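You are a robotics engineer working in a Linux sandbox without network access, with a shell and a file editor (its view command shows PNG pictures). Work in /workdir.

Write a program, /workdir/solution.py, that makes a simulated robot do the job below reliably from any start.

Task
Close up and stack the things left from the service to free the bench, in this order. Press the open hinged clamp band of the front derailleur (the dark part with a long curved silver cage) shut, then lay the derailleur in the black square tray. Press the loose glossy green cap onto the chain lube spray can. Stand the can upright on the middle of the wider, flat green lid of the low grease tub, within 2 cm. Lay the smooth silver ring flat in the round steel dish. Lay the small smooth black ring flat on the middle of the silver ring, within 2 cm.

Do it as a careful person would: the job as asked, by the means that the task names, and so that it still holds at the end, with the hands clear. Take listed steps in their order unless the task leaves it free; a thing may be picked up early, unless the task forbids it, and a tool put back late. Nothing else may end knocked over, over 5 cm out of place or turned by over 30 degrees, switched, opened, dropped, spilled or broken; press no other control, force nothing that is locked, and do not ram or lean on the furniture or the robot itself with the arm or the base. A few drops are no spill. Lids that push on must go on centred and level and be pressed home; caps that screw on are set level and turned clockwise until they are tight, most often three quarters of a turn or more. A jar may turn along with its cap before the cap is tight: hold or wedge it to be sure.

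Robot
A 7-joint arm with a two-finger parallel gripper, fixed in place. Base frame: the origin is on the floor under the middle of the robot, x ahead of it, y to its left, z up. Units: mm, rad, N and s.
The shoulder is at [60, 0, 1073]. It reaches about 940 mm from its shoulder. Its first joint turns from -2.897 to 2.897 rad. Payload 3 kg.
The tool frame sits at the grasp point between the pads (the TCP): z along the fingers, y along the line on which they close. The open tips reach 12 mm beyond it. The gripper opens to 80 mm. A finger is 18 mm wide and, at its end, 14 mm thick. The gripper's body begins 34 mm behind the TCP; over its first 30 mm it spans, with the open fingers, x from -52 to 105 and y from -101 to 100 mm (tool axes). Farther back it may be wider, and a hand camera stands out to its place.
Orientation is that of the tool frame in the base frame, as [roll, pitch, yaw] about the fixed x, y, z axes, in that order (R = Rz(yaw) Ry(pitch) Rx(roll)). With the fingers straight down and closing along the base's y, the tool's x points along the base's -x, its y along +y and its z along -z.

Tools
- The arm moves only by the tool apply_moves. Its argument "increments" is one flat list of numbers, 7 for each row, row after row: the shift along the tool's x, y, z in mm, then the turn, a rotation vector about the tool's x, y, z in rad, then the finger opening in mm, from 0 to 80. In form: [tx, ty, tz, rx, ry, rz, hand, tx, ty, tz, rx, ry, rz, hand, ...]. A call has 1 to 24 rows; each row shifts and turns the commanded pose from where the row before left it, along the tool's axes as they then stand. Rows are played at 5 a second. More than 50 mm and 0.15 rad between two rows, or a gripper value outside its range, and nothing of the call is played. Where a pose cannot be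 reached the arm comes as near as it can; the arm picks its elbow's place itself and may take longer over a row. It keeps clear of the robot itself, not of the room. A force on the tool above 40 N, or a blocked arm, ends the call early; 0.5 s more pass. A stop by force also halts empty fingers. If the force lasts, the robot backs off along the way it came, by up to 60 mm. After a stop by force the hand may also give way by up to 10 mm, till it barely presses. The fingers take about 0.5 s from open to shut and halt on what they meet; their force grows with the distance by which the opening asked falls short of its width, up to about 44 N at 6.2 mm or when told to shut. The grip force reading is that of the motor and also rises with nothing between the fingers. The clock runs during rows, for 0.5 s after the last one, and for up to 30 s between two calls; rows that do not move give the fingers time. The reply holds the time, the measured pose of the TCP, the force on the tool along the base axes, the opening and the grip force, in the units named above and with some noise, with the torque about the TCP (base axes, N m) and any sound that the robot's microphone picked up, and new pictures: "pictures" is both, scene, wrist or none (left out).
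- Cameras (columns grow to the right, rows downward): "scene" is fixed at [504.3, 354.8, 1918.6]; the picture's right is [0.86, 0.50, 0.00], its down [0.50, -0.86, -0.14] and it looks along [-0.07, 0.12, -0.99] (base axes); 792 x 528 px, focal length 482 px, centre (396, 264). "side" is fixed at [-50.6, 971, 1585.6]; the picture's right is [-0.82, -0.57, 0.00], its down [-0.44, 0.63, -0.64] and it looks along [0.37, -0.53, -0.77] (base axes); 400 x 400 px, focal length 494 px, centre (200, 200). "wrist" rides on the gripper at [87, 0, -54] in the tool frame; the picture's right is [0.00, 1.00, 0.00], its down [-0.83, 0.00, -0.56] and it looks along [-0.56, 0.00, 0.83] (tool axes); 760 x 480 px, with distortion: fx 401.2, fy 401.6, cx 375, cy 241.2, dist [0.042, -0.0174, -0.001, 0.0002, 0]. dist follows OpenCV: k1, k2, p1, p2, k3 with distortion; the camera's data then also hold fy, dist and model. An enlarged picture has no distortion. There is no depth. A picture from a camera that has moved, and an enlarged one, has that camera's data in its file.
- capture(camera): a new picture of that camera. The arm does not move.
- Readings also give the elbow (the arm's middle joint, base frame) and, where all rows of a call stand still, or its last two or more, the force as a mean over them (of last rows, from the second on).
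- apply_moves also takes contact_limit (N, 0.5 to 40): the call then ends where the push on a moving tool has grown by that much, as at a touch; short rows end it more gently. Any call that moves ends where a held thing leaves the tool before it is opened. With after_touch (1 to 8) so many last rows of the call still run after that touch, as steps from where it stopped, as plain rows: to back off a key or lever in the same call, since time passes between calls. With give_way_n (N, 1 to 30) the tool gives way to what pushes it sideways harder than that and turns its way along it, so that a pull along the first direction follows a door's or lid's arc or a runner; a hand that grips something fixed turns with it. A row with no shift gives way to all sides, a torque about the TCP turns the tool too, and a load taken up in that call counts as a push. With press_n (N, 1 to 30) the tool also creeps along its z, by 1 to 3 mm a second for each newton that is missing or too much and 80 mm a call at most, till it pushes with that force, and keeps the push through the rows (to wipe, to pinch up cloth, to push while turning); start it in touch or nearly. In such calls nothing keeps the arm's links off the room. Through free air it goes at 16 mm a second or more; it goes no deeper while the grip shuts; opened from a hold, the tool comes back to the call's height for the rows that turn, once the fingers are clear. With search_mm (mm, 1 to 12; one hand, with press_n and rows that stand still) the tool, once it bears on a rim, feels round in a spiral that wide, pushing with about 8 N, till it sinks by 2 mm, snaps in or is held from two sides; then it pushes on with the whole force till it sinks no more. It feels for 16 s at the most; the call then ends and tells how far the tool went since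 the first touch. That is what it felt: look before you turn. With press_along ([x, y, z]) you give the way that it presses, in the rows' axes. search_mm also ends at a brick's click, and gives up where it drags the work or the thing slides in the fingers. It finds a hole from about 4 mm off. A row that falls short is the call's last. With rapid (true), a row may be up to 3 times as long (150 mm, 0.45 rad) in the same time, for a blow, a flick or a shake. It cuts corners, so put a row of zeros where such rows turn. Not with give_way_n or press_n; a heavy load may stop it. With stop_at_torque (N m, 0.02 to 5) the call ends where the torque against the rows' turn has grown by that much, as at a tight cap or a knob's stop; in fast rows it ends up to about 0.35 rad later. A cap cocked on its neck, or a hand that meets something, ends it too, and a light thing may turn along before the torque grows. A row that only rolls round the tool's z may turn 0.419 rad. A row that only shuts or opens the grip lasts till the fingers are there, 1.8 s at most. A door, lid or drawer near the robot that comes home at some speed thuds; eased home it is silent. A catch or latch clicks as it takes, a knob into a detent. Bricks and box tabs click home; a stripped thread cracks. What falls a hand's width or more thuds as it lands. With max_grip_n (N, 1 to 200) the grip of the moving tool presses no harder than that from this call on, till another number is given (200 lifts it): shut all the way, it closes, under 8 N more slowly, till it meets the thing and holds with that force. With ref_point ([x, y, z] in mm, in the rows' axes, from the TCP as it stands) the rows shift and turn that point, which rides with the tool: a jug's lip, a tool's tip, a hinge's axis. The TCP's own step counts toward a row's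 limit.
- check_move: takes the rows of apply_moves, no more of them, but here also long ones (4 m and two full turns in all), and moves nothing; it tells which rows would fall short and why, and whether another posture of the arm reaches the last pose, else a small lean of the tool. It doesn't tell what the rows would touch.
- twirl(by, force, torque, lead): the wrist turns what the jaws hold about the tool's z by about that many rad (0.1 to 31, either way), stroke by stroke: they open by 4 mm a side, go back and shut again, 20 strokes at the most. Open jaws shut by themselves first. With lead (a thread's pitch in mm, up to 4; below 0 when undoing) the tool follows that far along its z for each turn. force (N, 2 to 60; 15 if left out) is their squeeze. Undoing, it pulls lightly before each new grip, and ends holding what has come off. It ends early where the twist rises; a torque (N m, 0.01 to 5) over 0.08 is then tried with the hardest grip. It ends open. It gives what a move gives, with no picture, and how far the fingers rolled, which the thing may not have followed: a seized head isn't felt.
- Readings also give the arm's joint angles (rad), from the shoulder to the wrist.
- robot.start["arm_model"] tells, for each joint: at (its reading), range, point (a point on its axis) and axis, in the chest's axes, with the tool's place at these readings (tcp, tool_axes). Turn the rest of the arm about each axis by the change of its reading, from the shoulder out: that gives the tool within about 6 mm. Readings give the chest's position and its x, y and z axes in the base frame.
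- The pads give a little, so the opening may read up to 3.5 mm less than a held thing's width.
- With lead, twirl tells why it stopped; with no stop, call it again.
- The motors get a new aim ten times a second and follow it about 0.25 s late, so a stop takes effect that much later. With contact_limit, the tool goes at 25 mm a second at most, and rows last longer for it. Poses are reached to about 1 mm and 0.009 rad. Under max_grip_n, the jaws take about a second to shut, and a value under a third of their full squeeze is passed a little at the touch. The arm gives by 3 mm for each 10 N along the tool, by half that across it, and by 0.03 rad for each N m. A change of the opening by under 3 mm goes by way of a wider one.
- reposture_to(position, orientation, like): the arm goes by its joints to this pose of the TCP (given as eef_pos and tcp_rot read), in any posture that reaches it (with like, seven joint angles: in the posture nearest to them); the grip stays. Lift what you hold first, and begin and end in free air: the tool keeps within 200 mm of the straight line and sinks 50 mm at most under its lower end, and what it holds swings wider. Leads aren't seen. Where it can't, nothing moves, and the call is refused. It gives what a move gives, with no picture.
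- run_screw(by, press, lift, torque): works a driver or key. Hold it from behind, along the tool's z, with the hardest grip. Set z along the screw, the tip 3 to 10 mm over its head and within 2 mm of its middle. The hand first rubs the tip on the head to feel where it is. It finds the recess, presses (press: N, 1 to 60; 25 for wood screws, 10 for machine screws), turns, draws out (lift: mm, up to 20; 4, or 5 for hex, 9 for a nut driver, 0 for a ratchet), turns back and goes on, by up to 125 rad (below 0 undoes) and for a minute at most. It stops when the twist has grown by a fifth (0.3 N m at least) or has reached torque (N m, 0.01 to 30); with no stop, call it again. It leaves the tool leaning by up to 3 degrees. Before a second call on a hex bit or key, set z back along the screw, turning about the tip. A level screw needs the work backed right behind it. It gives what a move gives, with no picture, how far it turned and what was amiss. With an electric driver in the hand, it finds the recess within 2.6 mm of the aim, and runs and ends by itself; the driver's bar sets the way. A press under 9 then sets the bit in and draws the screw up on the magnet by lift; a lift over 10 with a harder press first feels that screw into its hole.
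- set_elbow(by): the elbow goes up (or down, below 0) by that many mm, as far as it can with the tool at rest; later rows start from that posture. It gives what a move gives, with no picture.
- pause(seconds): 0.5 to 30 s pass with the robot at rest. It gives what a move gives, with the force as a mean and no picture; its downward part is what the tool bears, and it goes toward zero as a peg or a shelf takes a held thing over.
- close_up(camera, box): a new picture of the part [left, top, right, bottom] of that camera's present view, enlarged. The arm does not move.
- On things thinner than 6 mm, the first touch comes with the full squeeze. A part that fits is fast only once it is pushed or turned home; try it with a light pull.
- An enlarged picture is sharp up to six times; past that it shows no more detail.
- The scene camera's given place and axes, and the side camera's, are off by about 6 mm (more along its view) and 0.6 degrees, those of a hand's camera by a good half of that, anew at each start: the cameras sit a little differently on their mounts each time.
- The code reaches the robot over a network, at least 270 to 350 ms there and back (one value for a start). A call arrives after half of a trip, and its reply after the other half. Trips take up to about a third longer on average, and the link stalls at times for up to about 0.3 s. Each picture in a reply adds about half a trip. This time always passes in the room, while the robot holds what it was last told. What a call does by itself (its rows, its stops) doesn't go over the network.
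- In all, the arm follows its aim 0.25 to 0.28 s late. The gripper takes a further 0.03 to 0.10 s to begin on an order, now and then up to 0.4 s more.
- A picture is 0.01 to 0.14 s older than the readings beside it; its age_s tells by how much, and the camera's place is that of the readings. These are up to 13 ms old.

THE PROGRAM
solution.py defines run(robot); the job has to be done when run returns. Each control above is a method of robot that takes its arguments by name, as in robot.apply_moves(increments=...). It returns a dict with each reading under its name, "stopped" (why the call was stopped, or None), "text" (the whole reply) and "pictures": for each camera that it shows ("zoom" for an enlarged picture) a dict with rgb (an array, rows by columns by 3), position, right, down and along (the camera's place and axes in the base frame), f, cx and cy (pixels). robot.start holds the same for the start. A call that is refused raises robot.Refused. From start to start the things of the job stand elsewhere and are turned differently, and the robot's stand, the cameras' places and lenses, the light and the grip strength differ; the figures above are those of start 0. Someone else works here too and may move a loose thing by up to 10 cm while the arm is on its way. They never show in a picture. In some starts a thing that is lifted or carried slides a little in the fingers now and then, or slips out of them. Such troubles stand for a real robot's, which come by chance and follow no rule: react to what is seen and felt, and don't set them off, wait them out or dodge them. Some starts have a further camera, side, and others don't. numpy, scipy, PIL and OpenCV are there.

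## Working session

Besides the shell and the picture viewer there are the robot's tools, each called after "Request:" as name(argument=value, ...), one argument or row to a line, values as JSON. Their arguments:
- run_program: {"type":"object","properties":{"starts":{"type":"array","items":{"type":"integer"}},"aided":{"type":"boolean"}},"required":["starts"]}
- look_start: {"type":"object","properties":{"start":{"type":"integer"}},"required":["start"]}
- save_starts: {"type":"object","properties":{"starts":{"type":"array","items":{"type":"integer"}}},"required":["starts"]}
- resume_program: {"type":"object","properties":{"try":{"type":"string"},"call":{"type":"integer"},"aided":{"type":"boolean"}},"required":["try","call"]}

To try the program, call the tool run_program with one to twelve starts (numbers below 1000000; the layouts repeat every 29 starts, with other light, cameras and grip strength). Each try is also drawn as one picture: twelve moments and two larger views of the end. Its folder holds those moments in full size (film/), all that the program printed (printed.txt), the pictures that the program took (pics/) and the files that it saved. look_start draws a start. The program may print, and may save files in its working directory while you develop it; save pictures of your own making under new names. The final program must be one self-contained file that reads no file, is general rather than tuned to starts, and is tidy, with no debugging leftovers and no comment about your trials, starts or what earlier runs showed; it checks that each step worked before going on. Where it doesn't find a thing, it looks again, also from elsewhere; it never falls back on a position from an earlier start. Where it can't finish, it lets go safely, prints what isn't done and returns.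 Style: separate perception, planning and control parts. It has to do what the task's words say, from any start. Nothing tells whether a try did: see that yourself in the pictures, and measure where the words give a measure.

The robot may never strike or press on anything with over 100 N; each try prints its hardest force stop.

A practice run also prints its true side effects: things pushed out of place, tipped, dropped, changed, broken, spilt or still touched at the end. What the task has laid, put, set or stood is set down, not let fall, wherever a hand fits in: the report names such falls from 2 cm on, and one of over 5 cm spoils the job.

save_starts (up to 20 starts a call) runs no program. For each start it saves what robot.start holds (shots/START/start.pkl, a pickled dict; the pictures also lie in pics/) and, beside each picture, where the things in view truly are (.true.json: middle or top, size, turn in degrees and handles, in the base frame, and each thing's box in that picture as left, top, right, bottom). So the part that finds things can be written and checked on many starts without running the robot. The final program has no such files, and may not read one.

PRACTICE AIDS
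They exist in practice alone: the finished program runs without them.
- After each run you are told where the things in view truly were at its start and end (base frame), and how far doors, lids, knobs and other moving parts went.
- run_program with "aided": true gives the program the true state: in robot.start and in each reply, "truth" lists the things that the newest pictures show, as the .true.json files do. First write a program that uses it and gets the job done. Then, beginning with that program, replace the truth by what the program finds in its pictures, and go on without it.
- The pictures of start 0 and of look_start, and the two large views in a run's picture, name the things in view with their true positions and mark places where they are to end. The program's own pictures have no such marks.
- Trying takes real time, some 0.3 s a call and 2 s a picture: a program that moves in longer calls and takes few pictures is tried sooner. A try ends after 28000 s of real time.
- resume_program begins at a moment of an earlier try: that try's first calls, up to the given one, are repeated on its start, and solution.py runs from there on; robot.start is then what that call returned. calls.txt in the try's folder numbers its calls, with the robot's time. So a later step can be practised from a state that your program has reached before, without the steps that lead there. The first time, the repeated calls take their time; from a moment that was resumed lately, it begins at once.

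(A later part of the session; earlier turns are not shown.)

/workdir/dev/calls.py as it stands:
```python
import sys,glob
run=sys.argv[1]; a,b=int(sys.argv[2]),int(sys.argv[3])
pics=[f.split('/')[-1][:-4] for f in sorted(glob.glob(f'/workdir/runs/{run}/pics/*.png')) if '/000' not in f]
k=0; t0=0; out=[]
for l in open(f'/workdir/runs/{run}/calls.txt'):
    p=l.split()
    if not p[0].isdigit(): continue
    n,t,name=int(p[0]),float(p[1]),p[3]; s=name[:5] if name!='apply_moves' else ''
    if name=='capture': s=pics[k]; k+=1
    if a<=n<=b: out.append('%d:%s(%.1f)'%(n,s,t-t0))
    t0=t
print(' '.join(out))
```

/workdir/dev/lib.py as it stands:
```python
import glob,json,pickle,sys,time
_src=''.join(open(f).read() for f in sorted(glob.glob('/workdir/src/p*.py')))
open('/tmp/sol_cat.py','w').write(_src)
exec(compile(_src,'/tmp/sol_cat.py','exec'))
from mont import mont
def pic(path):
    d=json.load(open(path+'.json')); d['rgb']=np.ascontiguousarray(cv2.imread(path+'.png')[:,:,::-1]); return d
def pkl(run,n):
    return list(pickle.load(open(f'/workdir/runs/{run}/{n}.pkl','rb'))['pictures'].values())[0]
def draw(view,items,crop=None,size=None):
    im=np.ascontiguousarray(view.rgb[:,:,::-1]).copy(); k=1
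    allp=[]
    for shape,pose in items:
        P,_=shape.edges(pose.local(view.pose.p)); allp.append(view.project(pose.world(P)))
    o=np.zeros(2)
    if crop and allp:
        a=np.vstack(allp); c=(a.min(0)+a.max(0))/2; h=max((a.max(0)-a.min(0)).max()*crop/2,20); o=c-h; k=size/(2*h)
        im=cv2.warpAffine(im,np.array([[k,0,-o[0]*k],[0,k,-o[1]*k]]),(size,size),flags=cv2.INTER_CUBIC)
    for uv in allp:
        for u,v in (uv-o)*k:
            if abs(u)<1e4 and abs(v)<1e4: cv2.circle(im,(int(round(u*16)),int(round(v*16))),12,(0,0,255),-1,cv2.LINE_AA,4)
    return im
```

```bash
cd /workdir && sed -n 420,830p src/p1_perception.py
```

```text
    merit = ((at > before) & (at >= after)) * np.sqrt(at) * saturated(at) * np.exp(-(offsets[1:-1] / reach) ** 2)
    rows, best = np.arange(len(at)), merit.argmax(1)
    before, at, after = before[rows, best], at[rows, best], after[rows, best]
    fraction = np.clip(0.5 * (after - before) / np.maximum(2 * at - before - after, 1e-9), -0.5, 0.5)
    shift = (offsets[1:-1][best] + fraction * (offsets[1] - offsets[0])) / scale
    weight = np.sqrt(saturated(at)) * (merit[rows, best] > 0) * scale
    return view, points[keep], pixels + normals * shift[:, None], normals * weight[:, None]


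FROM_NEAR, FROM_AFAR = (3.0, 1.5, 0.8), (10.0, 10.0, 5.0, 3.0, 1.5, 0.8)
ANY_MOVE = np.eye(6)


def fit_shape(views, shape, pose, moves=None, reaches=FROM_NEAR, reluctance=0.03):
    """Move the shape onto the pictures' edges, on its support unless other moves are given.

    moves has a row (shift, turn) in the base frame for each way in which the shape may move.
    """
    if moves is None:
        moves = ANY_MOVE[[0, 1] if isinstance(shape, Turned) and abs(pose.axis[2]) > 0.9 else [0, 1, 5]]
    for reach in reaches:
        matches = [m for m in (edge_matches(view, shape, pose, reach) for view in views) if m]
        if not matches:
            break
        middle = pose.world([0, 0, shape.height / 2])

        def moved(x):
            change = x @ moves
            return pose.turned(change[3:] / 40, middle).shifted(change[:3])

        def misfit(x):
            trial = moved(x)
            terms = [((view.project(trial.world(points)) - pixels) * normals).sum(1)
                     for view, points, pixels, normals in matches]
            return np.concatenate(terms + [reluctance * x])

        pose = moved(least_squares(misfit, np.zeros(len(moves)), loss="cauchy", f_scale=reach / 4, max_nfev=25).x)
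    return pose


class Sighting:
    """Where a shape was seen: its score in the search, its edges' match and the share in view."""

    def __init__(self, views, shape, pose, score=0.6, slack=0.5):
        self.pose, self.score, self.middle = pose, score, pose.world(UP * shape.height / 2)
        self.match, self.share = np.mean([shape_support(view, shape, pose, slack) for view in views], axis=0)


def refitted(view, shape, sighting):
    """A fit may catch on the wrong one of two close edges; try it from all around as well."""
    for offset in circle(4.5, 0, 8) if sighting.match < 0.88 else ():
        trial = Sighting([view], shape, fit_shape([view], shape, sighting.pose.shifted(offset)))
        if trial.match > sighting.match + 0.03 and trial.share > 0.9 * sighting.share:
            sighting = trial
    return sighting


def direction_field(view, corner, cells, step):
    """Edges of the picture laid flat, as complex numbers at twice their normal's angle."""
    tone, usable = view.from_above(corner, cells, step)
    along_y, along_x = tone_slopes(tone, 0.9)
    doubled = ((along_x + 1j * along_y) ** 2).sum(2)
    usable = cv2.erode(usable.astype(np.uint8), np.ones((5, 5)))
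    return (doubled / (np.abs(doubled) + 0.035 ** 2) * usable).astype(np.complex64)


def stencil(points, tangents, cells, step):
    """The conjugate spectrum of level edges, by which a direction field's is multiplied to look for them."""
    cell, along = np.round(points / step).astype(int), tangents[:, 0] + 1j * tangents[:, 1]
    field = np.zeros(cells, np.complex64)
    np.add.at(field, (cell[:, 0] % cells[0], cell[:, 1] % cells[1]), -np.exp(2j * np.angle(along)) / len(along))
    return np.conj(fft.fft2(field))


def search_upright(view, shape, low, high, base, count=4, any_looks=False):
    """The likeliest upright poses of the shape on a support at height base, within a box."""
    step = max(shape.step, 0.75 * float(view.mm_per_pixel(np.append((low + high) / 2, base))))
    pad = shape.radius + 4 * step
    corner = np.array([low[0] - pad, low[1] - pad, base])
    cells = [fft.next_fast_len(int((high[k] - low[k] + 2 * pad) / step)) for k in (0, 1)]
    fields = {z: fft.fft2(direction_field(view, corner + UP * z, cells, step)) for z in {m[0] for m in shape.marks}}
    total = sum(weight for _, _, weight in shape.marks)
    best, best_turn = np.full(cells, -1.0, np.float32), np.zeros(cells, np.float32)
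    for turn in shape.turns:
        R = about_z(turn)
        score = fft.ifft2(sum(weight / total * fields[z] * stencil(points @ R.T, tangents @ R.T, cells, step)
                              for z, (points, tangents), weight in shape.marks)).real
        best_turn[score > best] = turn
        best = np.maximum(best, score)
    edge = int(pad / step)
    inner = np.zeros(cells, bool)
    inner[edge:-edge, edge:-edge] = True
    peaks = np.argwhere(inner & (best > 0.2) & (best == ndimage.maximum_filter(best, int(14 / step))))
    found = []
    for i, j in sorted(peaks, key=lambda cell: -best[cell[0], cell[1]])[:30]:
        pose = Pose(corner + [i * step, j * step, 0], about_z(best_turn[i, j]))
        sighting = Sighting([view], shape, fit_shape([view], shape, pose), float(best[i, j]))
        if any_looks or shape.looks_right(view, sighting.pose):
            found.append(sighting)
            if len(found) == count:
                break
    return sorted(found, key=lambda s: -s.match - s.score)


def green_patches(view, middle, reach):
    """Points, level with the middle, at which the picture shows green patches as wide as the cap or less."""
    corner, cells = middle - [reach, reach, 0], int(2 * reach / 3)
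    tone, usable = view.from_above(corner, (cells, cells), 3.0)
    green = ndimage.binary_fill_holes(is_green(np.exp(tone) - 14) & usable)
    depth = cv2.GaussianBlur(3 * ndimage.distance_transform_edt(green), (0, 0), 1.5)
    peaks = np.argwhere((depth > 12) & (depth < 40) & (depth == ndimage.maximum_filter(depth, 15)))
    return corner + level(3 * peaks, 0)


def tilted(pose, about, tilts, spacing=0.4):
    """The pose tipped about a point by each of the tilts, towards all sides."""
    return [pose.turned(tilt * heading(bearing), about)
            for tilt in tilts for bearing in BEARINGS[::max(1, round(4 * spacing / max(tilt, 0.01)))]]


def shows_ring(view, shape, pose):
    """Whether a ring's bore would show, without which any bar passes for it, and its shade is right."""
    body = circle((RING_BORE + shape.radius) / 2, shape.height / 2, 30)
    shade = np.median(brightness(view, pose, body)) / np.percentile(brightness(view, Pose(pose.p), disc(90, 0)), 70)
    return abs(unit(pose.local(view.pose.p))[2]) > 0.3 and (shade > 0.45 if shape is SILVER_RING else shade < 0.6)


def search_tilted(view, shape, centre, half):
    """For each tilt of a ring, its score and pose where it best fits the picture, within a level square."""
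    step, eye = max(1.4 * shape.step, 0.75 * float(view.mm_per_pixel(centre))), view.pose.p
    edge, inner = int(2 * shape.radius / step), int(half / step) + 1
    cells, found = [fft.next_fast_len(2 * (edge + inner))] * 2, []
    field = fft.fft2(direction_field(view, centre - (edge + inner) * step * np.array([1, 1, 0]), cells, step))
    for pose in tilted(Pose(centre - UP * shape.height / 2), centre, np.arange(0, 1.6, 0.22), 0.22):
        points, tangents = shape.edges(pose.local(eye))
        rays = pose.world([points, points + 0.3 * tangents]) - eye
        flat, ahead = eye - centre + rays * (centre[2] - eye[2]) / rays[..., 2:]
        score = fft.ifft2(field * stencil(flat, ahead - flat, cells, step)).real[edge:, edge:][:2 * inner, :2 * inner]
        cell = np.array(np.unravel_index(score.argmax(), score.shape))
        found.append((score.max(), pose.shifted(np.append(cell - inner, 0) * step)))
    return [hit for hit in found if shows_ring(view, shape, hit[1])]


def ring_starts(view, shape, low, high, height):
    """Groups of poses from which to fit a tilted ring, one group for each of the likeliest places in a box."""
    counts = np.ceil((high - low) / (0.4 * (view.pose.p[2] - height)))
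    tiles = level(low + (lattice(*map(np.arange, counts)) + 0.5) * (high - low) / counts, height)
    found = [hit for centre in tiles for hit in search_tilted(view, shape, centre, np.max((high - low) / counts) / 2)]
    groups = []
    for _, pose in sorted(found, key=lambda hit: -hit[0]):
        group = next((group for group in groups if flat_distance(group[0].p, pose.p) < shape.radius), None)
        if group is None:
            groups.append([pose])
        else:
            group.append(pose)
    return [group[:8] for group in groups[:6]]


def best_fits(views, shape, starts, moves, count):
    """Sightings fitted from the likeliest starts, the best first; that one is also tried slid along its axis."""
    reaches = [reach for reach in FROM_AFAR if reach < shape.radius / 3]
    starts = sorted(starts, key=lambda start: -Sighting(views, shape, start, slack=reaches[0] / 3).match)
    found = [Sighting(views, shape, fit_shape(views, shape, start, moves, reaches)) for start in starts[:count]]
    best, steps = max(found, key=lambda s: s.match).pose, shape.height // 25
    found += [Sighting(views, shape, fit_shape(views, shape, best @ Pose(UP * 6 * k), moves))
              for k in np.arange(-steps, steps + 1)]
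    return sorted(found, key=lambda s: -s.match - 0.2 * s.share)


def right_way_round(views, pose, likely_axis):
    """The cap's outline hardly tells its ends apart, but the open one is dark and has a crisp lip."""
    turned_over = pose @ Pose(UP * CAP.height, rot([0.0, math.pi, 0.0]))
    ways = [fit_shape(views, CAP, way, ANY_MOVE) for way in (pose, turned_over)]
    lip, tangents = trace(circle(31.7, 0, 72), 1.0)
    for view in sorted(views, key=lambda view: abs(abs(unit(pose.local(view.pose.p))[2]) - 0.6)):
        open_near, shut_near = sorted(ways, key=lambda way: way.local(view.pose.p)[2])
        sight = unit(open_near.local(view.pose.p) - UP * CAP.height / 2)
        near = lip[:, :2] @ unit(sight[:2]) > 10
        crispness, share = support(view, open_near.world(lip[near]), tangents[near] @ open_near.R.T, 0.6)
        if share > 0.7 and 0.2 < -sight[2] < 0.93:
            end, wall = (np.median(brightness(view, open_near, p)) for p in (-0.8 * lip[near], lip[near] + UP * 12))
            return open_near if crispness > 0.79 and end < 0.9 * wall else shut_near
    return max(ways, key=lambda way: way.axis @ likely_axis)


def band_opening(view, pose):
    """The angle by which the derailleur's band stands open in the picture."""
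    angles = np.radians(np.arange(0, 111, 5))
    edges = [band_edges(angle) for angle in angles]
    return angles[np.argmax([support(view, pose.world(p), t @ pose.R.T)[0] for p, t in edges])]


def held_pose(view, shape, expected, tool):
    """Where a held thing is: between the pads it can only slide, most likely down, and turn about their line."""
    x, y, z = tool.R.T
    moves = np.array([[*x, 0, 0, 0], [*y, 0, 0, 0], [*z, 0, 0, 0], [0, 0, 0, *y]])
    best = Sighting([view], shape, fit_shape([view], shape, expected, moves[1:2]))
    for sunk, count, reaches in [(k, 3, FROM_NEAR) for k in (0, 4, 8, 12)] + [(0, 3, FROM_AFAR), (0, 4, FROM_AFAR)]:
        trial = Sighting([view], shape, fit_shape([view], shape, expected.raised(-sunk), moves[:count], reaches, 0.3))
        if trial.match > best.match + 0.1 and trial.share > 0.8 * best.share and trial.pose.gap(expected)[0] < 18:
            best = trial
    return best.pose


def clutter(view, centre, half):
    """Points of a level square at which the picture shows the edges of things."""
    corner = centre - [half, half, 0]
    tone, usable = view.from_above(corner, (int(half * 2), int(half * 2)), 1.0)
    strength = np.hypot(*tone_slopes(tone, 1.0)).mean(2) * cv2.erode(usable.astype(np.uint8), np.ones((7, 7)))
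    if not strength.any():
        return np.zeros((0, 3))
    busy = strength > 3 * np.percentile(strength[strength > 0], 40) + 0.025
    cells = np.argwhere(cv2.blur(busy.astype(np.float32), (3, 3))[::3, ::3] > 0.3) * 3
    return level(cells, 0) + corner


# ---------------------------------------------------------------------------- calibration


def peak_offset(scores):
    """The place of the highest score, between cells, and how firm it is in each direction."""
    i, j = np.unravel_index(scores.argmax(), scores.shape)
    if scores[i, j] < 0.7 or min(i, j) == 0 or max(i, j) == len(scores) - 1:
        return None
    q = scores[i - 1:i + 2, j - 1:j + 2]
    cross = (q[2, 2] + q[0, 0] - q[0, 2] - q[2, 0]) / 4
    bend = -np.array([[q[2, 1] + q[0, 1] - 2 * q[1, 1], cross], [cross, q[1, 2] + q[1, 0] - 2 * q[1, 1]]])
    firmness, directions = np.linalg.eigh(bend)
    if firmness[0] < 1e-4:
        return None
    fraction = np.linalg.solve(bend, [q[2, 1] - q[0, 1], q[1, 2] - q[1, 0]]) / 2
    if np.abs(fraction).max() > 1.5:
        return None
    return np.array([i, j]) - len(scores) // 2 + fraction, (directions * np.sqrt(firmness / firmness[1])).T


def grain_ties(views, centre, reach, half=220, patch=16):
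    """Pairs of rays from two pictures that meet the same spot of the bench's grain."""
    corner, flats, ties = centre - [half, half, 0], [], []
    for view in views:
        tone, usable = view.from_above(corner, (2 * half, 2 * half), 1.0)
        grey = tone.mean(2)
        dark = ndimage.maximum_filter(grey < np.percentile(grey, 80) - 0.7, 9)
        grain = cv2.GaussianBlur(grey, (0, 0), 0.8) - cv2.GaussianBlur(grey, (0, 0), 4)
        flats.append((view, grain, ndimage.minimum_filter(usable & ~dark, 2 * patch)))
    spots = lattice(*[np.arange(patch + reach, 2 * half - patch - reach, 20)] * 2).astype(int)
    for k, (first, grain, plain) in enumerate(flats):
        for second, other, also_plain in flats[k + 1:]:
            for i, j in spots[(plain & also_plain)[spots[:, 0], spots[:, 1]]]:
                wide = patch + reach
                peak = peak_offset(cv2.matchTemplate(other[i - wide:i + wide, j - wide:j + wide],
                                                     grain[i - patch:i + patch, j - patch:j + patch],
                                                     cv2.TM_CCOEFF_NORMED))
                if peak:
                    spot = corner + [i, j, 0]
                    rays = first.pose.local(spot), second.pose.local(spot + [*peak[0], 0])
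                    ties.append(([first.given.p, second.given.p], [first.given.R, second.given.R], rays, peak[1]))
    return [np.array(column) for column in zip(*ties)]


def calibrate(views, centre):
    """The hand camera's mount correction and the bench's height, or None if they stay unsure."""
    x = np.append(np.zeros(6), centre[2])
    for reach in (28, 5):
        for view in views:
            view.pose = view.given @ Pose(x[:3], rot(x[3:6] / 300))
        ties = grain_ties(views, np.append(centre[:2], x[6]), reach)
        if not ties or len(ties[0]) < 40:
            return None
        places, axes, rays, firmness = ties

        def misfit(y):
            eyes = places + axes @ y[:3]
            lines = np.einsum("nkij,nkj->nki", axes, rays @ rot(y[3:6] / 300).T)
            spots = (eyes + lines * (y[6] - eyes[..., 2:]) / lines[..., 2:])[..., :2]
            return np.append(np.einsum("nij,nj->ni", firmness, spots[:, 0] - spots[:, 1]), 0.02 * y[:6])

        for scale in (3.0, 1.0, 0.3):
            x = least_squares(misfit, x, loss="cauchy", f_scale=scale).x
    if np.median(np.abs(misfit(x))) > 0.3:
        return None
    return Pose(x[:3], rot(x[3:6] / 300)), x[6]


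# ---------------------------------------------------------------------------- the bench

# For each thing that may carry another: the height and the radius of the face on which it does.
CARRIERS = {TRAY: (TRAY_FLOOR, 85), DISH: (DISH_FLOOR, 60), TUB: (TUB.height, 32),
            SILVER_RING: (SILVER_RING.height, 14)}
MAY_REST_ON = {DERAILLEUR: [TRAY], CAP: [DISH, TUB], CAPPED_CAN: [TUB], SILVER_RING: [DISH],
               BLACK_RING: [DISH, SILVER_RING]}
# The match that tells a thing from what looks like it; a little less confirms it where it was before.
SURE_MATCH = {DERAILLEUR: 0.64, TRAY: 0.64, CAN: 0.64, CAP: 0.7, CAPPED_CAN: 0.68, TUB: 0.75, DISH: 0.75,
              SILVER_RING: 0.72, BLACK_RING: 0.86}
SURE_FROM_TWO_SIDES = {DERAILLEUR: 0.6, CAP: 0.74, CAPPED_CAN: 0.7, SILVER_RING: 0.67, BLACK_RING: 0.82}


class Bench:
    """What is known of the bench: its height, and where each thing was seen first (its home) and last.

    Things that were dropped or have gone from their place are upset: they may lie in any way.
    """

    def __init__(self):
        self.height = 760.0  # A usual workbench, until calibration has measured this one.
        self.poses, self.homes, self.upset = {}, {}, set()

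    def set_height(self, height):
        self.poses = {shape: pose.raised(height - self.height) for shape, pose in self.poses.items()}
        self.height = height

    def supports(self, shape):
        """The top, middle and radius of each known thing on which this shape may rest."""
        return [(self.poses[c].p[2] + CARRIERS[c][0], self.poses[c].p, CARRIERS[c][1])
                for c in MAY_REST_ON.get(shape, []) if c in self.poses]

    def rest_height(self, shape, point):
        return max([self.height] + [top for top, middle, radius in self.supports(shape)
                                    if flat_distance(point, middle) < radius])

    def upright(self, shape, pose):
        """The thing standing on what is under this pose."""
        standing = Pose(pose.p, None if isinstance(shape, Turned) else about_z(pose.yaw))
        return standing.at_height(self.rest_height(shape, pose.p))

    def stands(self, shape):
        pose = self.poses[shape]
        return abs(pose.p[2] - self.rest_height(shape, pose.p)) < 1 and pose.tilt < 0.01

    def heights(self, shape, pose=None):
        """The heights of the thing's lowest and highest points."""
        z = (pose or self.poses[shape]).world(shape.hull)[:, 2]
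        return z.min(), z.max()

    def screened(self, view, shape):
        """The picture in which to look for the shape: the dish may hide a ring, and the black one the silver one."""
        if shape in RINGS:
            view = copy.copy(view)
            view.dish = self.poses.get(DISH)
        if shape is SILVER_RING and BLACK_RING in self.poses and BLACK_RING not in self.upset:
            view = view.without(self.poses[BLACK_RING].world(BLACK_RING.hull), 1)
        return view

    def standing(self, view, shape, low, high):
        """Sightings of the shape within a box, upright on the bench or on what may carry it."""
        found = search_upright(view, shape, low, high, self.height)
        for top, middle, radius in self.supports(shape):
            if np.all(middle[:2] + radius > low) and np.all(middle[:2] - radius < high):
                found += search_upright(view, shape, middle[:2] - radius, middle[:2] + radius, top, 2)
        return [s for s in found if abs(self.rest_height(shape, s.pose.p) - s.pose.p[2]) < 1]

    def askew(self, view, shape, low, high):
        """Sightings of the shape within a box at any tilt; one picture leaves their height a guess."""
        if shape in (CAP, CAPPED_CAN):
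            points = green_patches(view, np.append((low + high) / 2, self.height + 35), np.max(high - low) / 2 + 90)
            if shape is CAP and CAN in self.poses:
                points = np.vstack([points, green_patches(view, self.poses[CAN].p + UP * (CAP_SEAT + 25), 70)])
            tilts = (0.0, 0.4, 0.8, 1.2, 1.57) if shape is CAP else (1.2, 1.57, 1.9)
            groups = [tilted(Pose(point + UP * (CAP.height / 2 - shape.height)), point, tilts) for point in points]
        elif shape in RINGS:
            groups = ring_starts(view, shape, low, high, self.height + 22)
        else:
            groups = [tilted(s.pose, s.middle, (0.0, 0.25, 0.5, 0.8))
                      for s in search_upright(view, shape, low, high, self.height + 15, any_looks=True)]
        found = [s for starts in groups for s in best_fits([view], shape, starts, ANY_MOVE[[0, 1, 3, 4, 5]], 5)[:2]]
        return [s for s in found if shape not in RINGS or shows_ring(view, shape, s.pose)]

    def leads(self, view, shape, middle, reach):
        """Likely places of the shape in a picture, the likeliest first."""
        corners = view.on_plane(lattice([0, view.width], [0, view.height]), self.height)[:, :2]
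        low, high = np.maximum(corners.min(0), middle[:2] - reach), np.minimum(corners.max(0), middle[:2] + reach)
        if np.any(high - low < 50):
            return []
        view = self.screened(view, shape)
        found = self.standing(view, shape, low, high)
        found += self.askew(view, shape, low, high) if shape in self.upset else []
        return sorted((s for s in found if s.share > 0.5 and s.match + s.score > 1.1), key=lambda s: -s.match - s.score)

    def recognise(self, view, shape, around, reach):
        """Look for the shape near a point of a close picture, upright or as it lay before, and note where it is."""
        view, needed = self.screened(view, shape), SURE_MATCH[shape]
        found = [s for s in self.standing(view, shape, around[:2] - reach, around[:2] + reach) if s.share > 0.5]
        if shape in self.poses:
            again = Sighting([view], shape, fit_shape([view], shape, self.poses[shape]))
            if not self.stands(shape) or again.share > 0.12 and all(again.match > s.match - 0.03 for s in found):
                found, needed = [again], needed - 0.08 * (shape in self.homes)
        best = found and refitted(view, shape, max(found, key=lambda s: s.match))
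        return self.note(shape, best.pose) if best and best.match > needed else None

    def locate(self, views, shape, guesses):
        """Note the pose of an upset thing that fits pictures from two sides, given each picture's guesses."""
        views = [self.screened(view, shape) for view in views]
        starts = [s.pose.shifted(unit(view.pose.p - s.middle) * nearer)
                  for view, sightings in zip(views, guesses) for s in sightings for nearer in range(-24, 61, 4)]
        best = best_fits(views, shape, starts, ANY_MOVE, 8)[0]
        pose, aloft = best.pose, self.heights(shape, best.pose)[0] - self.height
        if best.match < SURE_FROM_TWO_SIDES[shape] or best.share < 0.6 or not -4 < aloft < CAN.height:
            return None
        if shape is CAP:
            pose = right_way_round(views, pose, self.poses.get(CAP, Pose()).axis)
        if isinstance(shape, Turned):
            pose = Pose(pose.p, tipped(pose.bearing, pose.tilt))
        standing = fit_shape(views, shape, self.upright(shape, pose))
        stands = pose.tilt < 0.15 and Sighting(views, shape, standing).match > best.match - 0.04
        return self.note(shape, standing if stands else pose)

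    def note(self, shape, pose):
        self.poses[shape] = pose
        self.homes.setdefault(shape, pose)
        self.upset.discard(shape)
        return pose
```

```bash
cd /workdir && python dev/calls.py 062_start135 70 145 && cat runs/062_start135/printed.txt && cat dev/mont.py && grep -n "HELD" runs/063_start135/log.txt | head -20
```

```text
70:(1.5) 71:(2.5) 72:(2.5) 73:(4.1) 74:(1.0) 75:096_wrist(0.4) 76:(4.0) 77:(2.6) 78:(1.1) 79:101_wrist(0.4) 80:102_scene(1.4) 81:103_side(4.6) 82:(4.6) 83:(5.7) 84:(5.7) 85:(5.6) 86:(2.5) 87:(1.0) 88:112_scene(0.4) 89:113_side(4.2) 90:(9.3) 91:(5.6) 92:(5.7) 93:(4.7) 94:(1.2) 95:(5.8) 96:(1.0) 97:pause(3.0) 98:set_e(1.1) 99:repos(1.9) 100:(1.5) 101:(1.1) 102:129_wrist(0.3) 103:(10.4) 104:(1.1) 105:132_wrist(0.4) 106:(14.6) 107:(1.0) 108:136_wrist(0.4) 109:(13.3) 110:repos(1.8) 111:(1.1) 112:141_wrist(0.4) 113:(9.7) 114:(2.8) 115:144_wrist(0.4) 116:(5.9) 117:(4.9) 118:(1.7) 119:(1.6) 120:(4.4) 121:(1.6) 122:(2.1) 123:(4.5) 124:(1.1) 125:156_wrist(0.3) 126:(9.3) 127:(4.6) 128:(2.9) 129:160_wrist(0.3) 130:(5.8) 131:(1.1) 132:(1.0) 133:(5.0) 134:(1.6) 135:(1.7) 136:(4.3) 137:(1.5) 138:(2.1) 139:(2.8) 140:(1.1) 141:174_wrist(0.3) 142:(3.0) 143:(1.1) 144:177_wrist(0.3) 145:(5.6)
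lay the derailleur in the tray: stopped in row 1: the held thing left the tool; the commanded pose is now the measured one
press the clamp band shut: it no longer holds
lay the black ring on the silver ring: the fingers did not close on the black ring
lay the black ring on the silver ring: stopped in row 15: the held thing left the tool; the commanded pose is now the measured one
All steps are done.
import cv2,numpy as np,sys
def mont(ims,cols,size=None):
    if size is None: size=(max(i.shape[1] for i in ims),max(i.shape[0] for i in ims))
    out=[]
    for im in ims:
        s=min(size[0]/im.shape[1],size[1]/im.shape[0])
        if abs(s-1)>1e-6: im=cv2.resize(im,None,fx=s,fy=s,interpolation=cv2.INTER_AREA if s<1 else cv2.INTER_CUBIC)
        c=np.zeros((size[1],size[0],3),np.uint8); c[:im.shape[0],:im.shape[1]]=im[:size[1],:size[0]]; out.append(c)
    while len(out)%cols: out.append(np.zeros_like(out[0]))
    return np.vstack([np.hstack(out[i:i+cols]) for i in range(0,len(out),cols)])
if __name__=='__main__':
    out=sys.argv[1]; cols=int(sys.argv[2]); w=int(sys.argv[3]); h=int(sys.argv[4])
    ims=[]
    for f in sys.argv[5:]:
        im=cv2.imread(f); cv2.putText(im,f[-28:],(5,18),0,0.6,(0,0,255),2); ims.append(im)
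    cv2.imwrite(out,mont(ims,cols,(w,h)))
100:  123 #70 apply  6  t187 [381.3 -512.6 799.6] F [-1.4 -0.2 -0.9] op 15.8 q [-1.1 0.6 0.1 2.0 -0.1 0.6 -0.9]  | HELD true-tool [-13 -27 7] true-belief [-1 -1 0] tilt 0/0
102:  125 #71 apply  4  t189 [381.8 -511.9 850.9] F [0.2 -0.2 -1.9] op 15.8 q [-1.1 0.5 0.1 2.0 -0.1 0.6 -0.9]  | HELD true-tool [-12 -27 7] true-belief [-1 -0 -0] tilt 0/0
103:  128 #72 apply 16  t193 [254.0 -712.2 850.6] F [0.6 -0.3 -1.0] op 15.8 q [-1.4 0.9 0.1 1.4 -0.1 0.9 -1.7]  | HELD true-tool [-13 -27 8] true-belief [-0 -1 -1] tilt 1/0
104:  129 #73 apply  1  t194 [255.5 -711.7 848.9] F [-0.4 0.7 -1.3] op 15.8 q [-1.4 0.9 0.1 1.4 -0.1 0.9 -1.7]  | HELD true-tool [-13 -27 7] true-belief [-1 -1 -0] tilt 1/0
107:  132 #75 apply  1  t196 [255.4 -712.6 848.6] F [1.3 0.4 -2.2] op 15.8 q [-1.4 0.9 0.1 1.3 -0.1 0.9 -1.7]  | HELD true-tool [-13 -27 7] true-belief [-0 -1 0] tilt 0/0
108:  133 #76 apply  4 7.0 t198 [255.1 -711.6 830.6] F [0.6 -0.4 -2.2] op 15.8 q [-1.4 0.9 0.1 1.4 -0.1 0.9 -1.7]  | HELD true-tool [-13 -27 7] true-belief [-0 -1 -0] tilt 1/0
109:  137 #77 apply 24 9.0 t204 [254.8 -712.1 794.5] F [0.9 1.3 -1.7] op 15.8 q [-1.4 1.0 0.1 1.3 -0.1 0.9 -1.7]  | HELD true-tool [-13 -28 7] true-belief [0 -2 0] tilt 1/0
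110:  139 #78 apply 16 9.0 t206 [255.2 -712.2 789.2] F [-0.3 0.6 0.2] op 15.8 q [-1.4 1.0 0.1 1.3 -0.2 0.9 -1.7] touch | HELD true-tool [-13 -27 7] true-belief [-0 -1 -1] tilt 0/0
142:  166 #104 apply  6  t262 [601.9 -121.6 798.7] F [-1.0 0.7 -0.5] op 65.5 q [-0.1 0.5 -0.1 2.2 0.1 0.5 -0.3]  | HELD true-tool [1 -0 1] true-belief [-0 -0 -0] tilt 0/0
144:  168 #105 apply 11  t265 [601.7 -122.0 946.8] F [-0.4 0.7 0.7] op 0.0 q [-0.1 0.2 -0.1 2.2 0.0 0.8 -0.3] STOP stopped in row 11: the held thing left the tool; the commanded pose is now the measured one | HELD true-tool [28 -126 164] true-belief [-26 -126 -163] tilt 180/1
146:  169 #106 pause  0  t268 [601.6 -121.9 945.9] F [-1.0 0.7 -0.1] op 0.0 q [-0.1 0.2 -0.1 2.2 0.0 0.8 -0.3]  | HELD true-tool [28 -126 163] true-belief [-26 -126 -162] tilt 180/0
184:  229 #135 apply  6  t353 [580.6 -246.5 814.9] F [-0.6 0.1 -0.5] op 65.5 q [-0.1 0.7 -0.2 1.7 -0.3 1.2 -0.6]  | HELD true-tool [-6 -0 17] true-belief [-0 -0 1] tilt 180/179
186:  230 #136 apply  4  t355 [579.4 -246.5 862.1] F [0.8 0.2 -0.5] op 65.5 q [-0.1 0.7 -0.2 1.7 -0.3 1.3 -0.6]  | HELD true-tool [-7 -0 17] true-belief [-0 -0 1] tilt 180/179
187:  233 #137 apply 19  t360 [602.0 -137.0 862.9] F [-0.2 -0.6 0.1] op 65.1 q [-0.7 0.5 0.3 2.0 0.5 0.9 -2.3]  | HELD true-tool [-5 0 18] true-belief [-0 -2 -1] tilt 109/109
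188:  234 #138 apply  2  t361 [602.1 -135.7 837.4] F [-0.1 -0.1 0.3] op 65.1 q [-0.7 0.5 0.3 2.0 0.5 0.9 -2.3]  | HELD true-tool [-6 0 17] true-belief [0 -2 -1] tilt 109/109
189:  234 #139 apply  2 7.0 t362 [600.9 -136.3 828.3] F [0.4 -0.2 -0.1] op 65.1 q [-0.7 0.5 0.3 2.0 0.5 0.9 -2.3]  | HELD true-tool [-6 -0 17] true-belief [0 -1 -1] tilt 109/109
190:  236 #140 apply 24 4.0 t366 [601.4 -137.4 809.1] F [0.6 0.2 1.2] op 65.1 q [-0.7 0.6 0.3 2.0 0.5 0.8 -2.3] touch | HELD true-tool [-6 1 17] true-belief [-0 -1 -0] tilt 109/109
218:  293 #161 apply  6  t436 [597.5 -128.4 811.4] F [0.5 -0.8 1.0] op 65.2 q [-0.0 0.5 0.0 2.1 -1.3 0.9 -0.6]  | HELD true-tool [6 0 13] true-belief [-0 1 -1] tilt 90/91
220:  295 #162 apply  4  t439 [597.4 -128.7 862.7] F [0.5 -0.4 -0.1] op 0.3 q [-0.0 0.4 0.0 2.2 -1.2 0.9 -0.7] STOP stopped in row 4: the held thing left the tool; the commanded pose is now the measured one | HELD true-tool [-46 -71 55] true-belief [71 7 -67] tilt 90/91
222:  296 #163 pause  0  t442 [597.5 -128.7 862.7] F [-0.1 -0.2 -0.1] op 0.3 q [-0.0 0.4 0.0 2.2 -1.2 0.9 -0.7]  | HELD true-tool [-46 -82 55] true-belief [82 8 -67] tilt 90/91
```

View /workdir/runs/062_start135/pics/096_wrist.png

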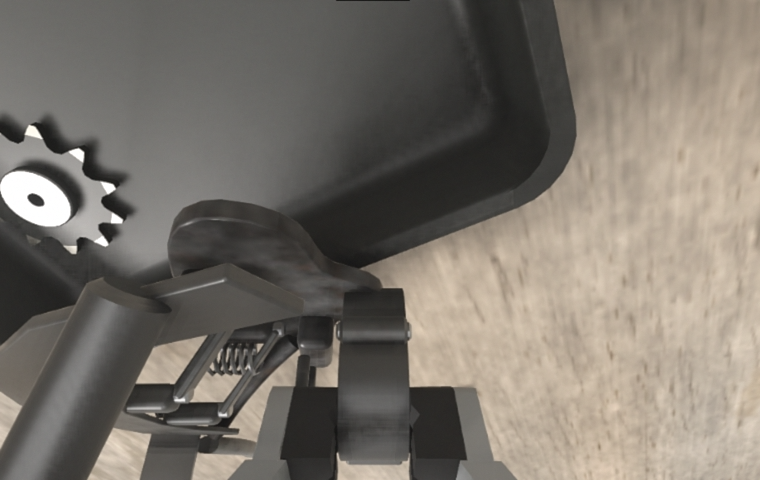

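View /workdir/runs/063_start135/pics/084_wrist.png

```text
The path /workdir/runs/063_start135/pics/084_wrist.png does not exist. Please provide a valid path.
```

```bash
cd /workdir && python dev/calls.py 063_start135 60 80; python dev/calls.py 062_start135 55 76; python dev/calls.py 062_start135 125 145; ls runs/063_start135/pics | grep png | head -30 | tr '\n' ' '
```

```text
60:(1.0) 61:078_wrist(0.4) 62:(7.6) 63:(2.9) 64:082_wrist(0.3) 65:(4.7) 66:(1.0) 67:(3.7) 68:(2.2) 69:(1.5) 70:(2.1) 71:(2.5) 72:(4.1) 73:(1.0) 74:094_wrist(0.3) 75:(1.8) 76:(1.7) 77:(5.7) 78:(2.5) 79:(1.6) 80:(2.1)
55:(5.8) 56:(1.0) 57:074_wrist(0.4) 58:(2.1) 59:(2.6) 60:(1.1) 61:079_wrist(0.3) 62:(5.0) 63:(4.5) 64:(2.9) 65:084_wrist(0.3) 66:(5.7) 67:(1.1) 68:(3.6) 69:(2.3) 70:(1.5) 71:(2.5) 72:(2.5) 73:(4.1) 74:(1.0) 75:096_wrist(0.4) 76:(4.0)
125:156_wrist(0.3) 126:(9.3) 127:(4.6) 128:(2.9) 129:160_wrist(0.3) 130:(5.8) 131:(1.1) 132:(1.0) 133:(5.0) 134:(1.6) 135:(1.7) 136:(4.3) 137:(1.5) 138:(2.1) 139:(2.8) 140:(1.1) 141:174_wrist(0.3) 142:(3.0) 143:(1.1) 144:177_wrist(0.3) 145:(5.6)
000_scene.png 000_side.png 000_wrist.png 006_wrist.png 010_wrist.png 016_wrist.png 020_wrist.png 024_wrist.png 028_wrist.png 032_wrist.png 037_wrist.png 041_wrist.png 047_wrist.png 051_wrist.png 056_wrist.png 070_wrist.png 074_wrist.png 078_wrist.png 082_wrist.png 094_wrist.png 107_wrist.png 114_wrist.png 117_wrist.png 122_wrist.png 133_wrist.png 139_wrist.png 146_wrist.png 152_wrist.png 155_wrist.png 159_wrist.png 
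```

```bash
cd /workdir && python dev/mont.py /tmp/m.png 2 760 480 runs/062_start135/pics/084_wrist.png runs/063_start135/pics/094_wrist.png runs/062_start135/pics/096_wrist.png runs/062_start135/pics/174_wrist.png
```

```text
(no output)
```

View /tmp/m.png

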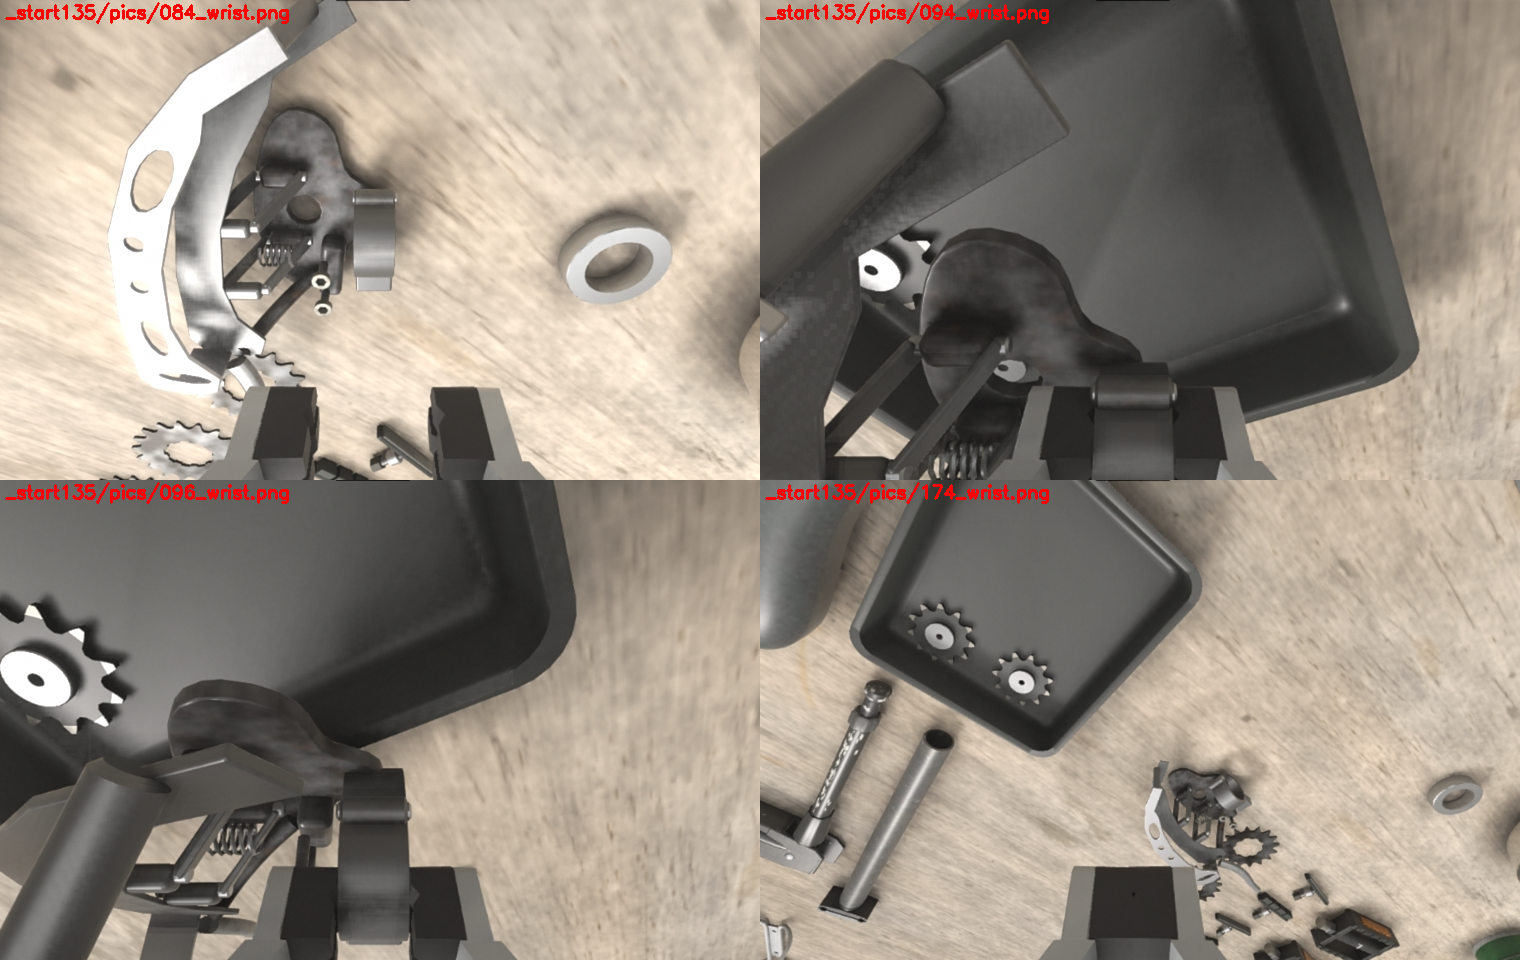

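```bash
cd /workdir && cat dev/ed.py dev/rl.py dev/x_max.py; grep -l "derailleur in the tray: " runs/*/printed.txt | while read f; do echo "$f: $(grep 'derailleur in the tray: ' $f | head -2 | cut -c1-120| tr '\n' '|')"; done; ls -d runs/* | wc -l; df -h /workdir | tail -1
```

```text
def sub(f,a,b,n=1):
    s=open(f).read(); assert s.count(a)>=1,(f,a); assert n!=1 or s.count(a)==1,(f,a,s.count(a)); open(f,'w').write(s.replace(a,b))
G='src/p0_geometry.py'; V='src/p1_perception.py'; P='src/p2_planning.py'; C='src/p3_control.py'; J='src/p4_job.py'
from lib import *
import re
def calib(run):
    import os
    if os.path.exists(f'/workdir/runs/{run}/cal.json'):
        p,r,z=json.load(open(f'/workdir/runs/{run}/cal.json')); return Pose(p,rot(r)),z
    for l in open(f'/workdir/runs/{run}/log.txt'):
        m=re.search(r"calibrate \('\[(.*?)\]', '\[(.*?)\]', '(.*?)'",l)
        if m: return Pose([float(x) for x in m.group(1).split()],rot([float(x) for x in m.group(2).split()])),float(m.group(3))
def capmap(run):
    ns=[int(re.search(r'#(\d+) capture',l).group(1)) for l in open(f'/workdir/runs/{run}/log.txt') if ' capture ' in l]
    fs=[f[:-4] for f in sorted(glob.glob(f'/workdir/runs/{run}/pics/*.png'),key=lambda f:int(f.split('/')[-1].split('_')[0])) if not f.split('/')[-1].startswith('000')]
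    return dict(zip(ns,fs))
def run_cam(run):
    from truth import start
    d=pic(f'/workdir/runs/{run}/pics/000_wrist'); s=int(run.split('start')[1])
    m=[re.search(r'camera \[(.*?)\] \[(.*?)\]',l) for l in open(f'/workdir/runs/{run}/log.txt') if ' camera [' in l]
    if m: return Pose([float(x) for x in m[0].group(1).split()],rot([float(x) for x in m[0].group(2).split()]))
def cview(run,n,with_tool=False):
    f=capmap(run)[n]; d=pic(f)
    if not f.endswith('wrist'): return View(d)
    cam=run_cam(run); given=tool=None
    if cam:
        l=[l for l in open(f'/workdir/runs/{run}/log.txt') if f'#{n} capture' in l][0]
        tool=Pose([float(x) for x in re.search(r'eef \[(.*?)\]',l).group(1).split()],camera_pose(d).R@cam.R.T); given=tool@cam
    v=View(d,given,calib(run)[0]); v.tool=tool
    return v
_MAX_CALLS[0] = 260
runs/014_start5/printed.txt: lay the derailleur in the tray: the arm cannot both take and place the derailleur|lay the derailleur in the tray: the arm cannot both take and place the derailleur|
runs/030_start14/printed.txt: lay the derailleur in the tray: deliberate slip at height 89|lay the derailleur in the tray: stopped in row 1: the held thing left the tool; the commanded pose is now the measured o|
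runs/031_start14/printed.txt: lay the derailleur in the tray: deliberate slip at height 90|
runs/031_start8/printed.txt: lay the derailleur in the tray: deliberate slip at height 92|lay the derailleur in the tray: the fingers did not come to rest on the shut band|
runs/032_start1/printed.txt: lay the derailleur in the tray: deliberate slip at height 89|
runs/032_start10/printed.txt: lay the derailleur in the tray: deliberate slip at height 90|
runs/032_start17/printed.txt: lay the derailleur in the tray: deliberate slip at height 90|
runs/032_start22/printed.txt: lay the derailleur in the tray: deliberate slip at height 89|
runs/032_start6/printed.txt: lay the derailleur in the tray: deliberate slip at height 89|
runs/032_start8/printed.txt: lay the derailleur in the tray: deliberate slip at height 92|
runs/034_start102/printed.txt: lay the derailleur in the tray: stopped in row 1: the force on the tool passed its limit at 40 N (the readings are from |
runs/057_start11/printed.txt: lay the derailleur in the tray: deliberate slip at height 89|lay the derailleur in the tray: deliberate slip at height 89|
runs/057_start14/printed.txt: lay the derailleur in the tray: deliberate slip at height 91|lay the derailleur in the tray: deliberate slip at height 88|
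runs/057_start3/printed.txt: lay the derailleur in the tray: deliberate slip at height 90|lay the derailleur in the tray: deliberate slip at height 103|
runs/057_start4/printed.txt: lay the derailleur in the tray: deliberate slip at height 92|lay the derailleur in the tray: deliberate slip at height 87|
runs/057_start6/printed.txt: lay the derailleur in the tray: deliberate slip at height 90|lay the derailleur in the tray: deliberate slip at height 90|
runs/057_start8/printed.txt: lay the derailleur in the tray: deliberate slip at height 91|lay the derailleur in the tray: deliberate slip at height 103|
runs/062_start135/printed.txt: lay the derailleur in the tray: stopped in row 1: the held thing left the tool; the commanded pose is now the measured o|
215
/dev/vda        252G  6.7G   75G   9% /
```

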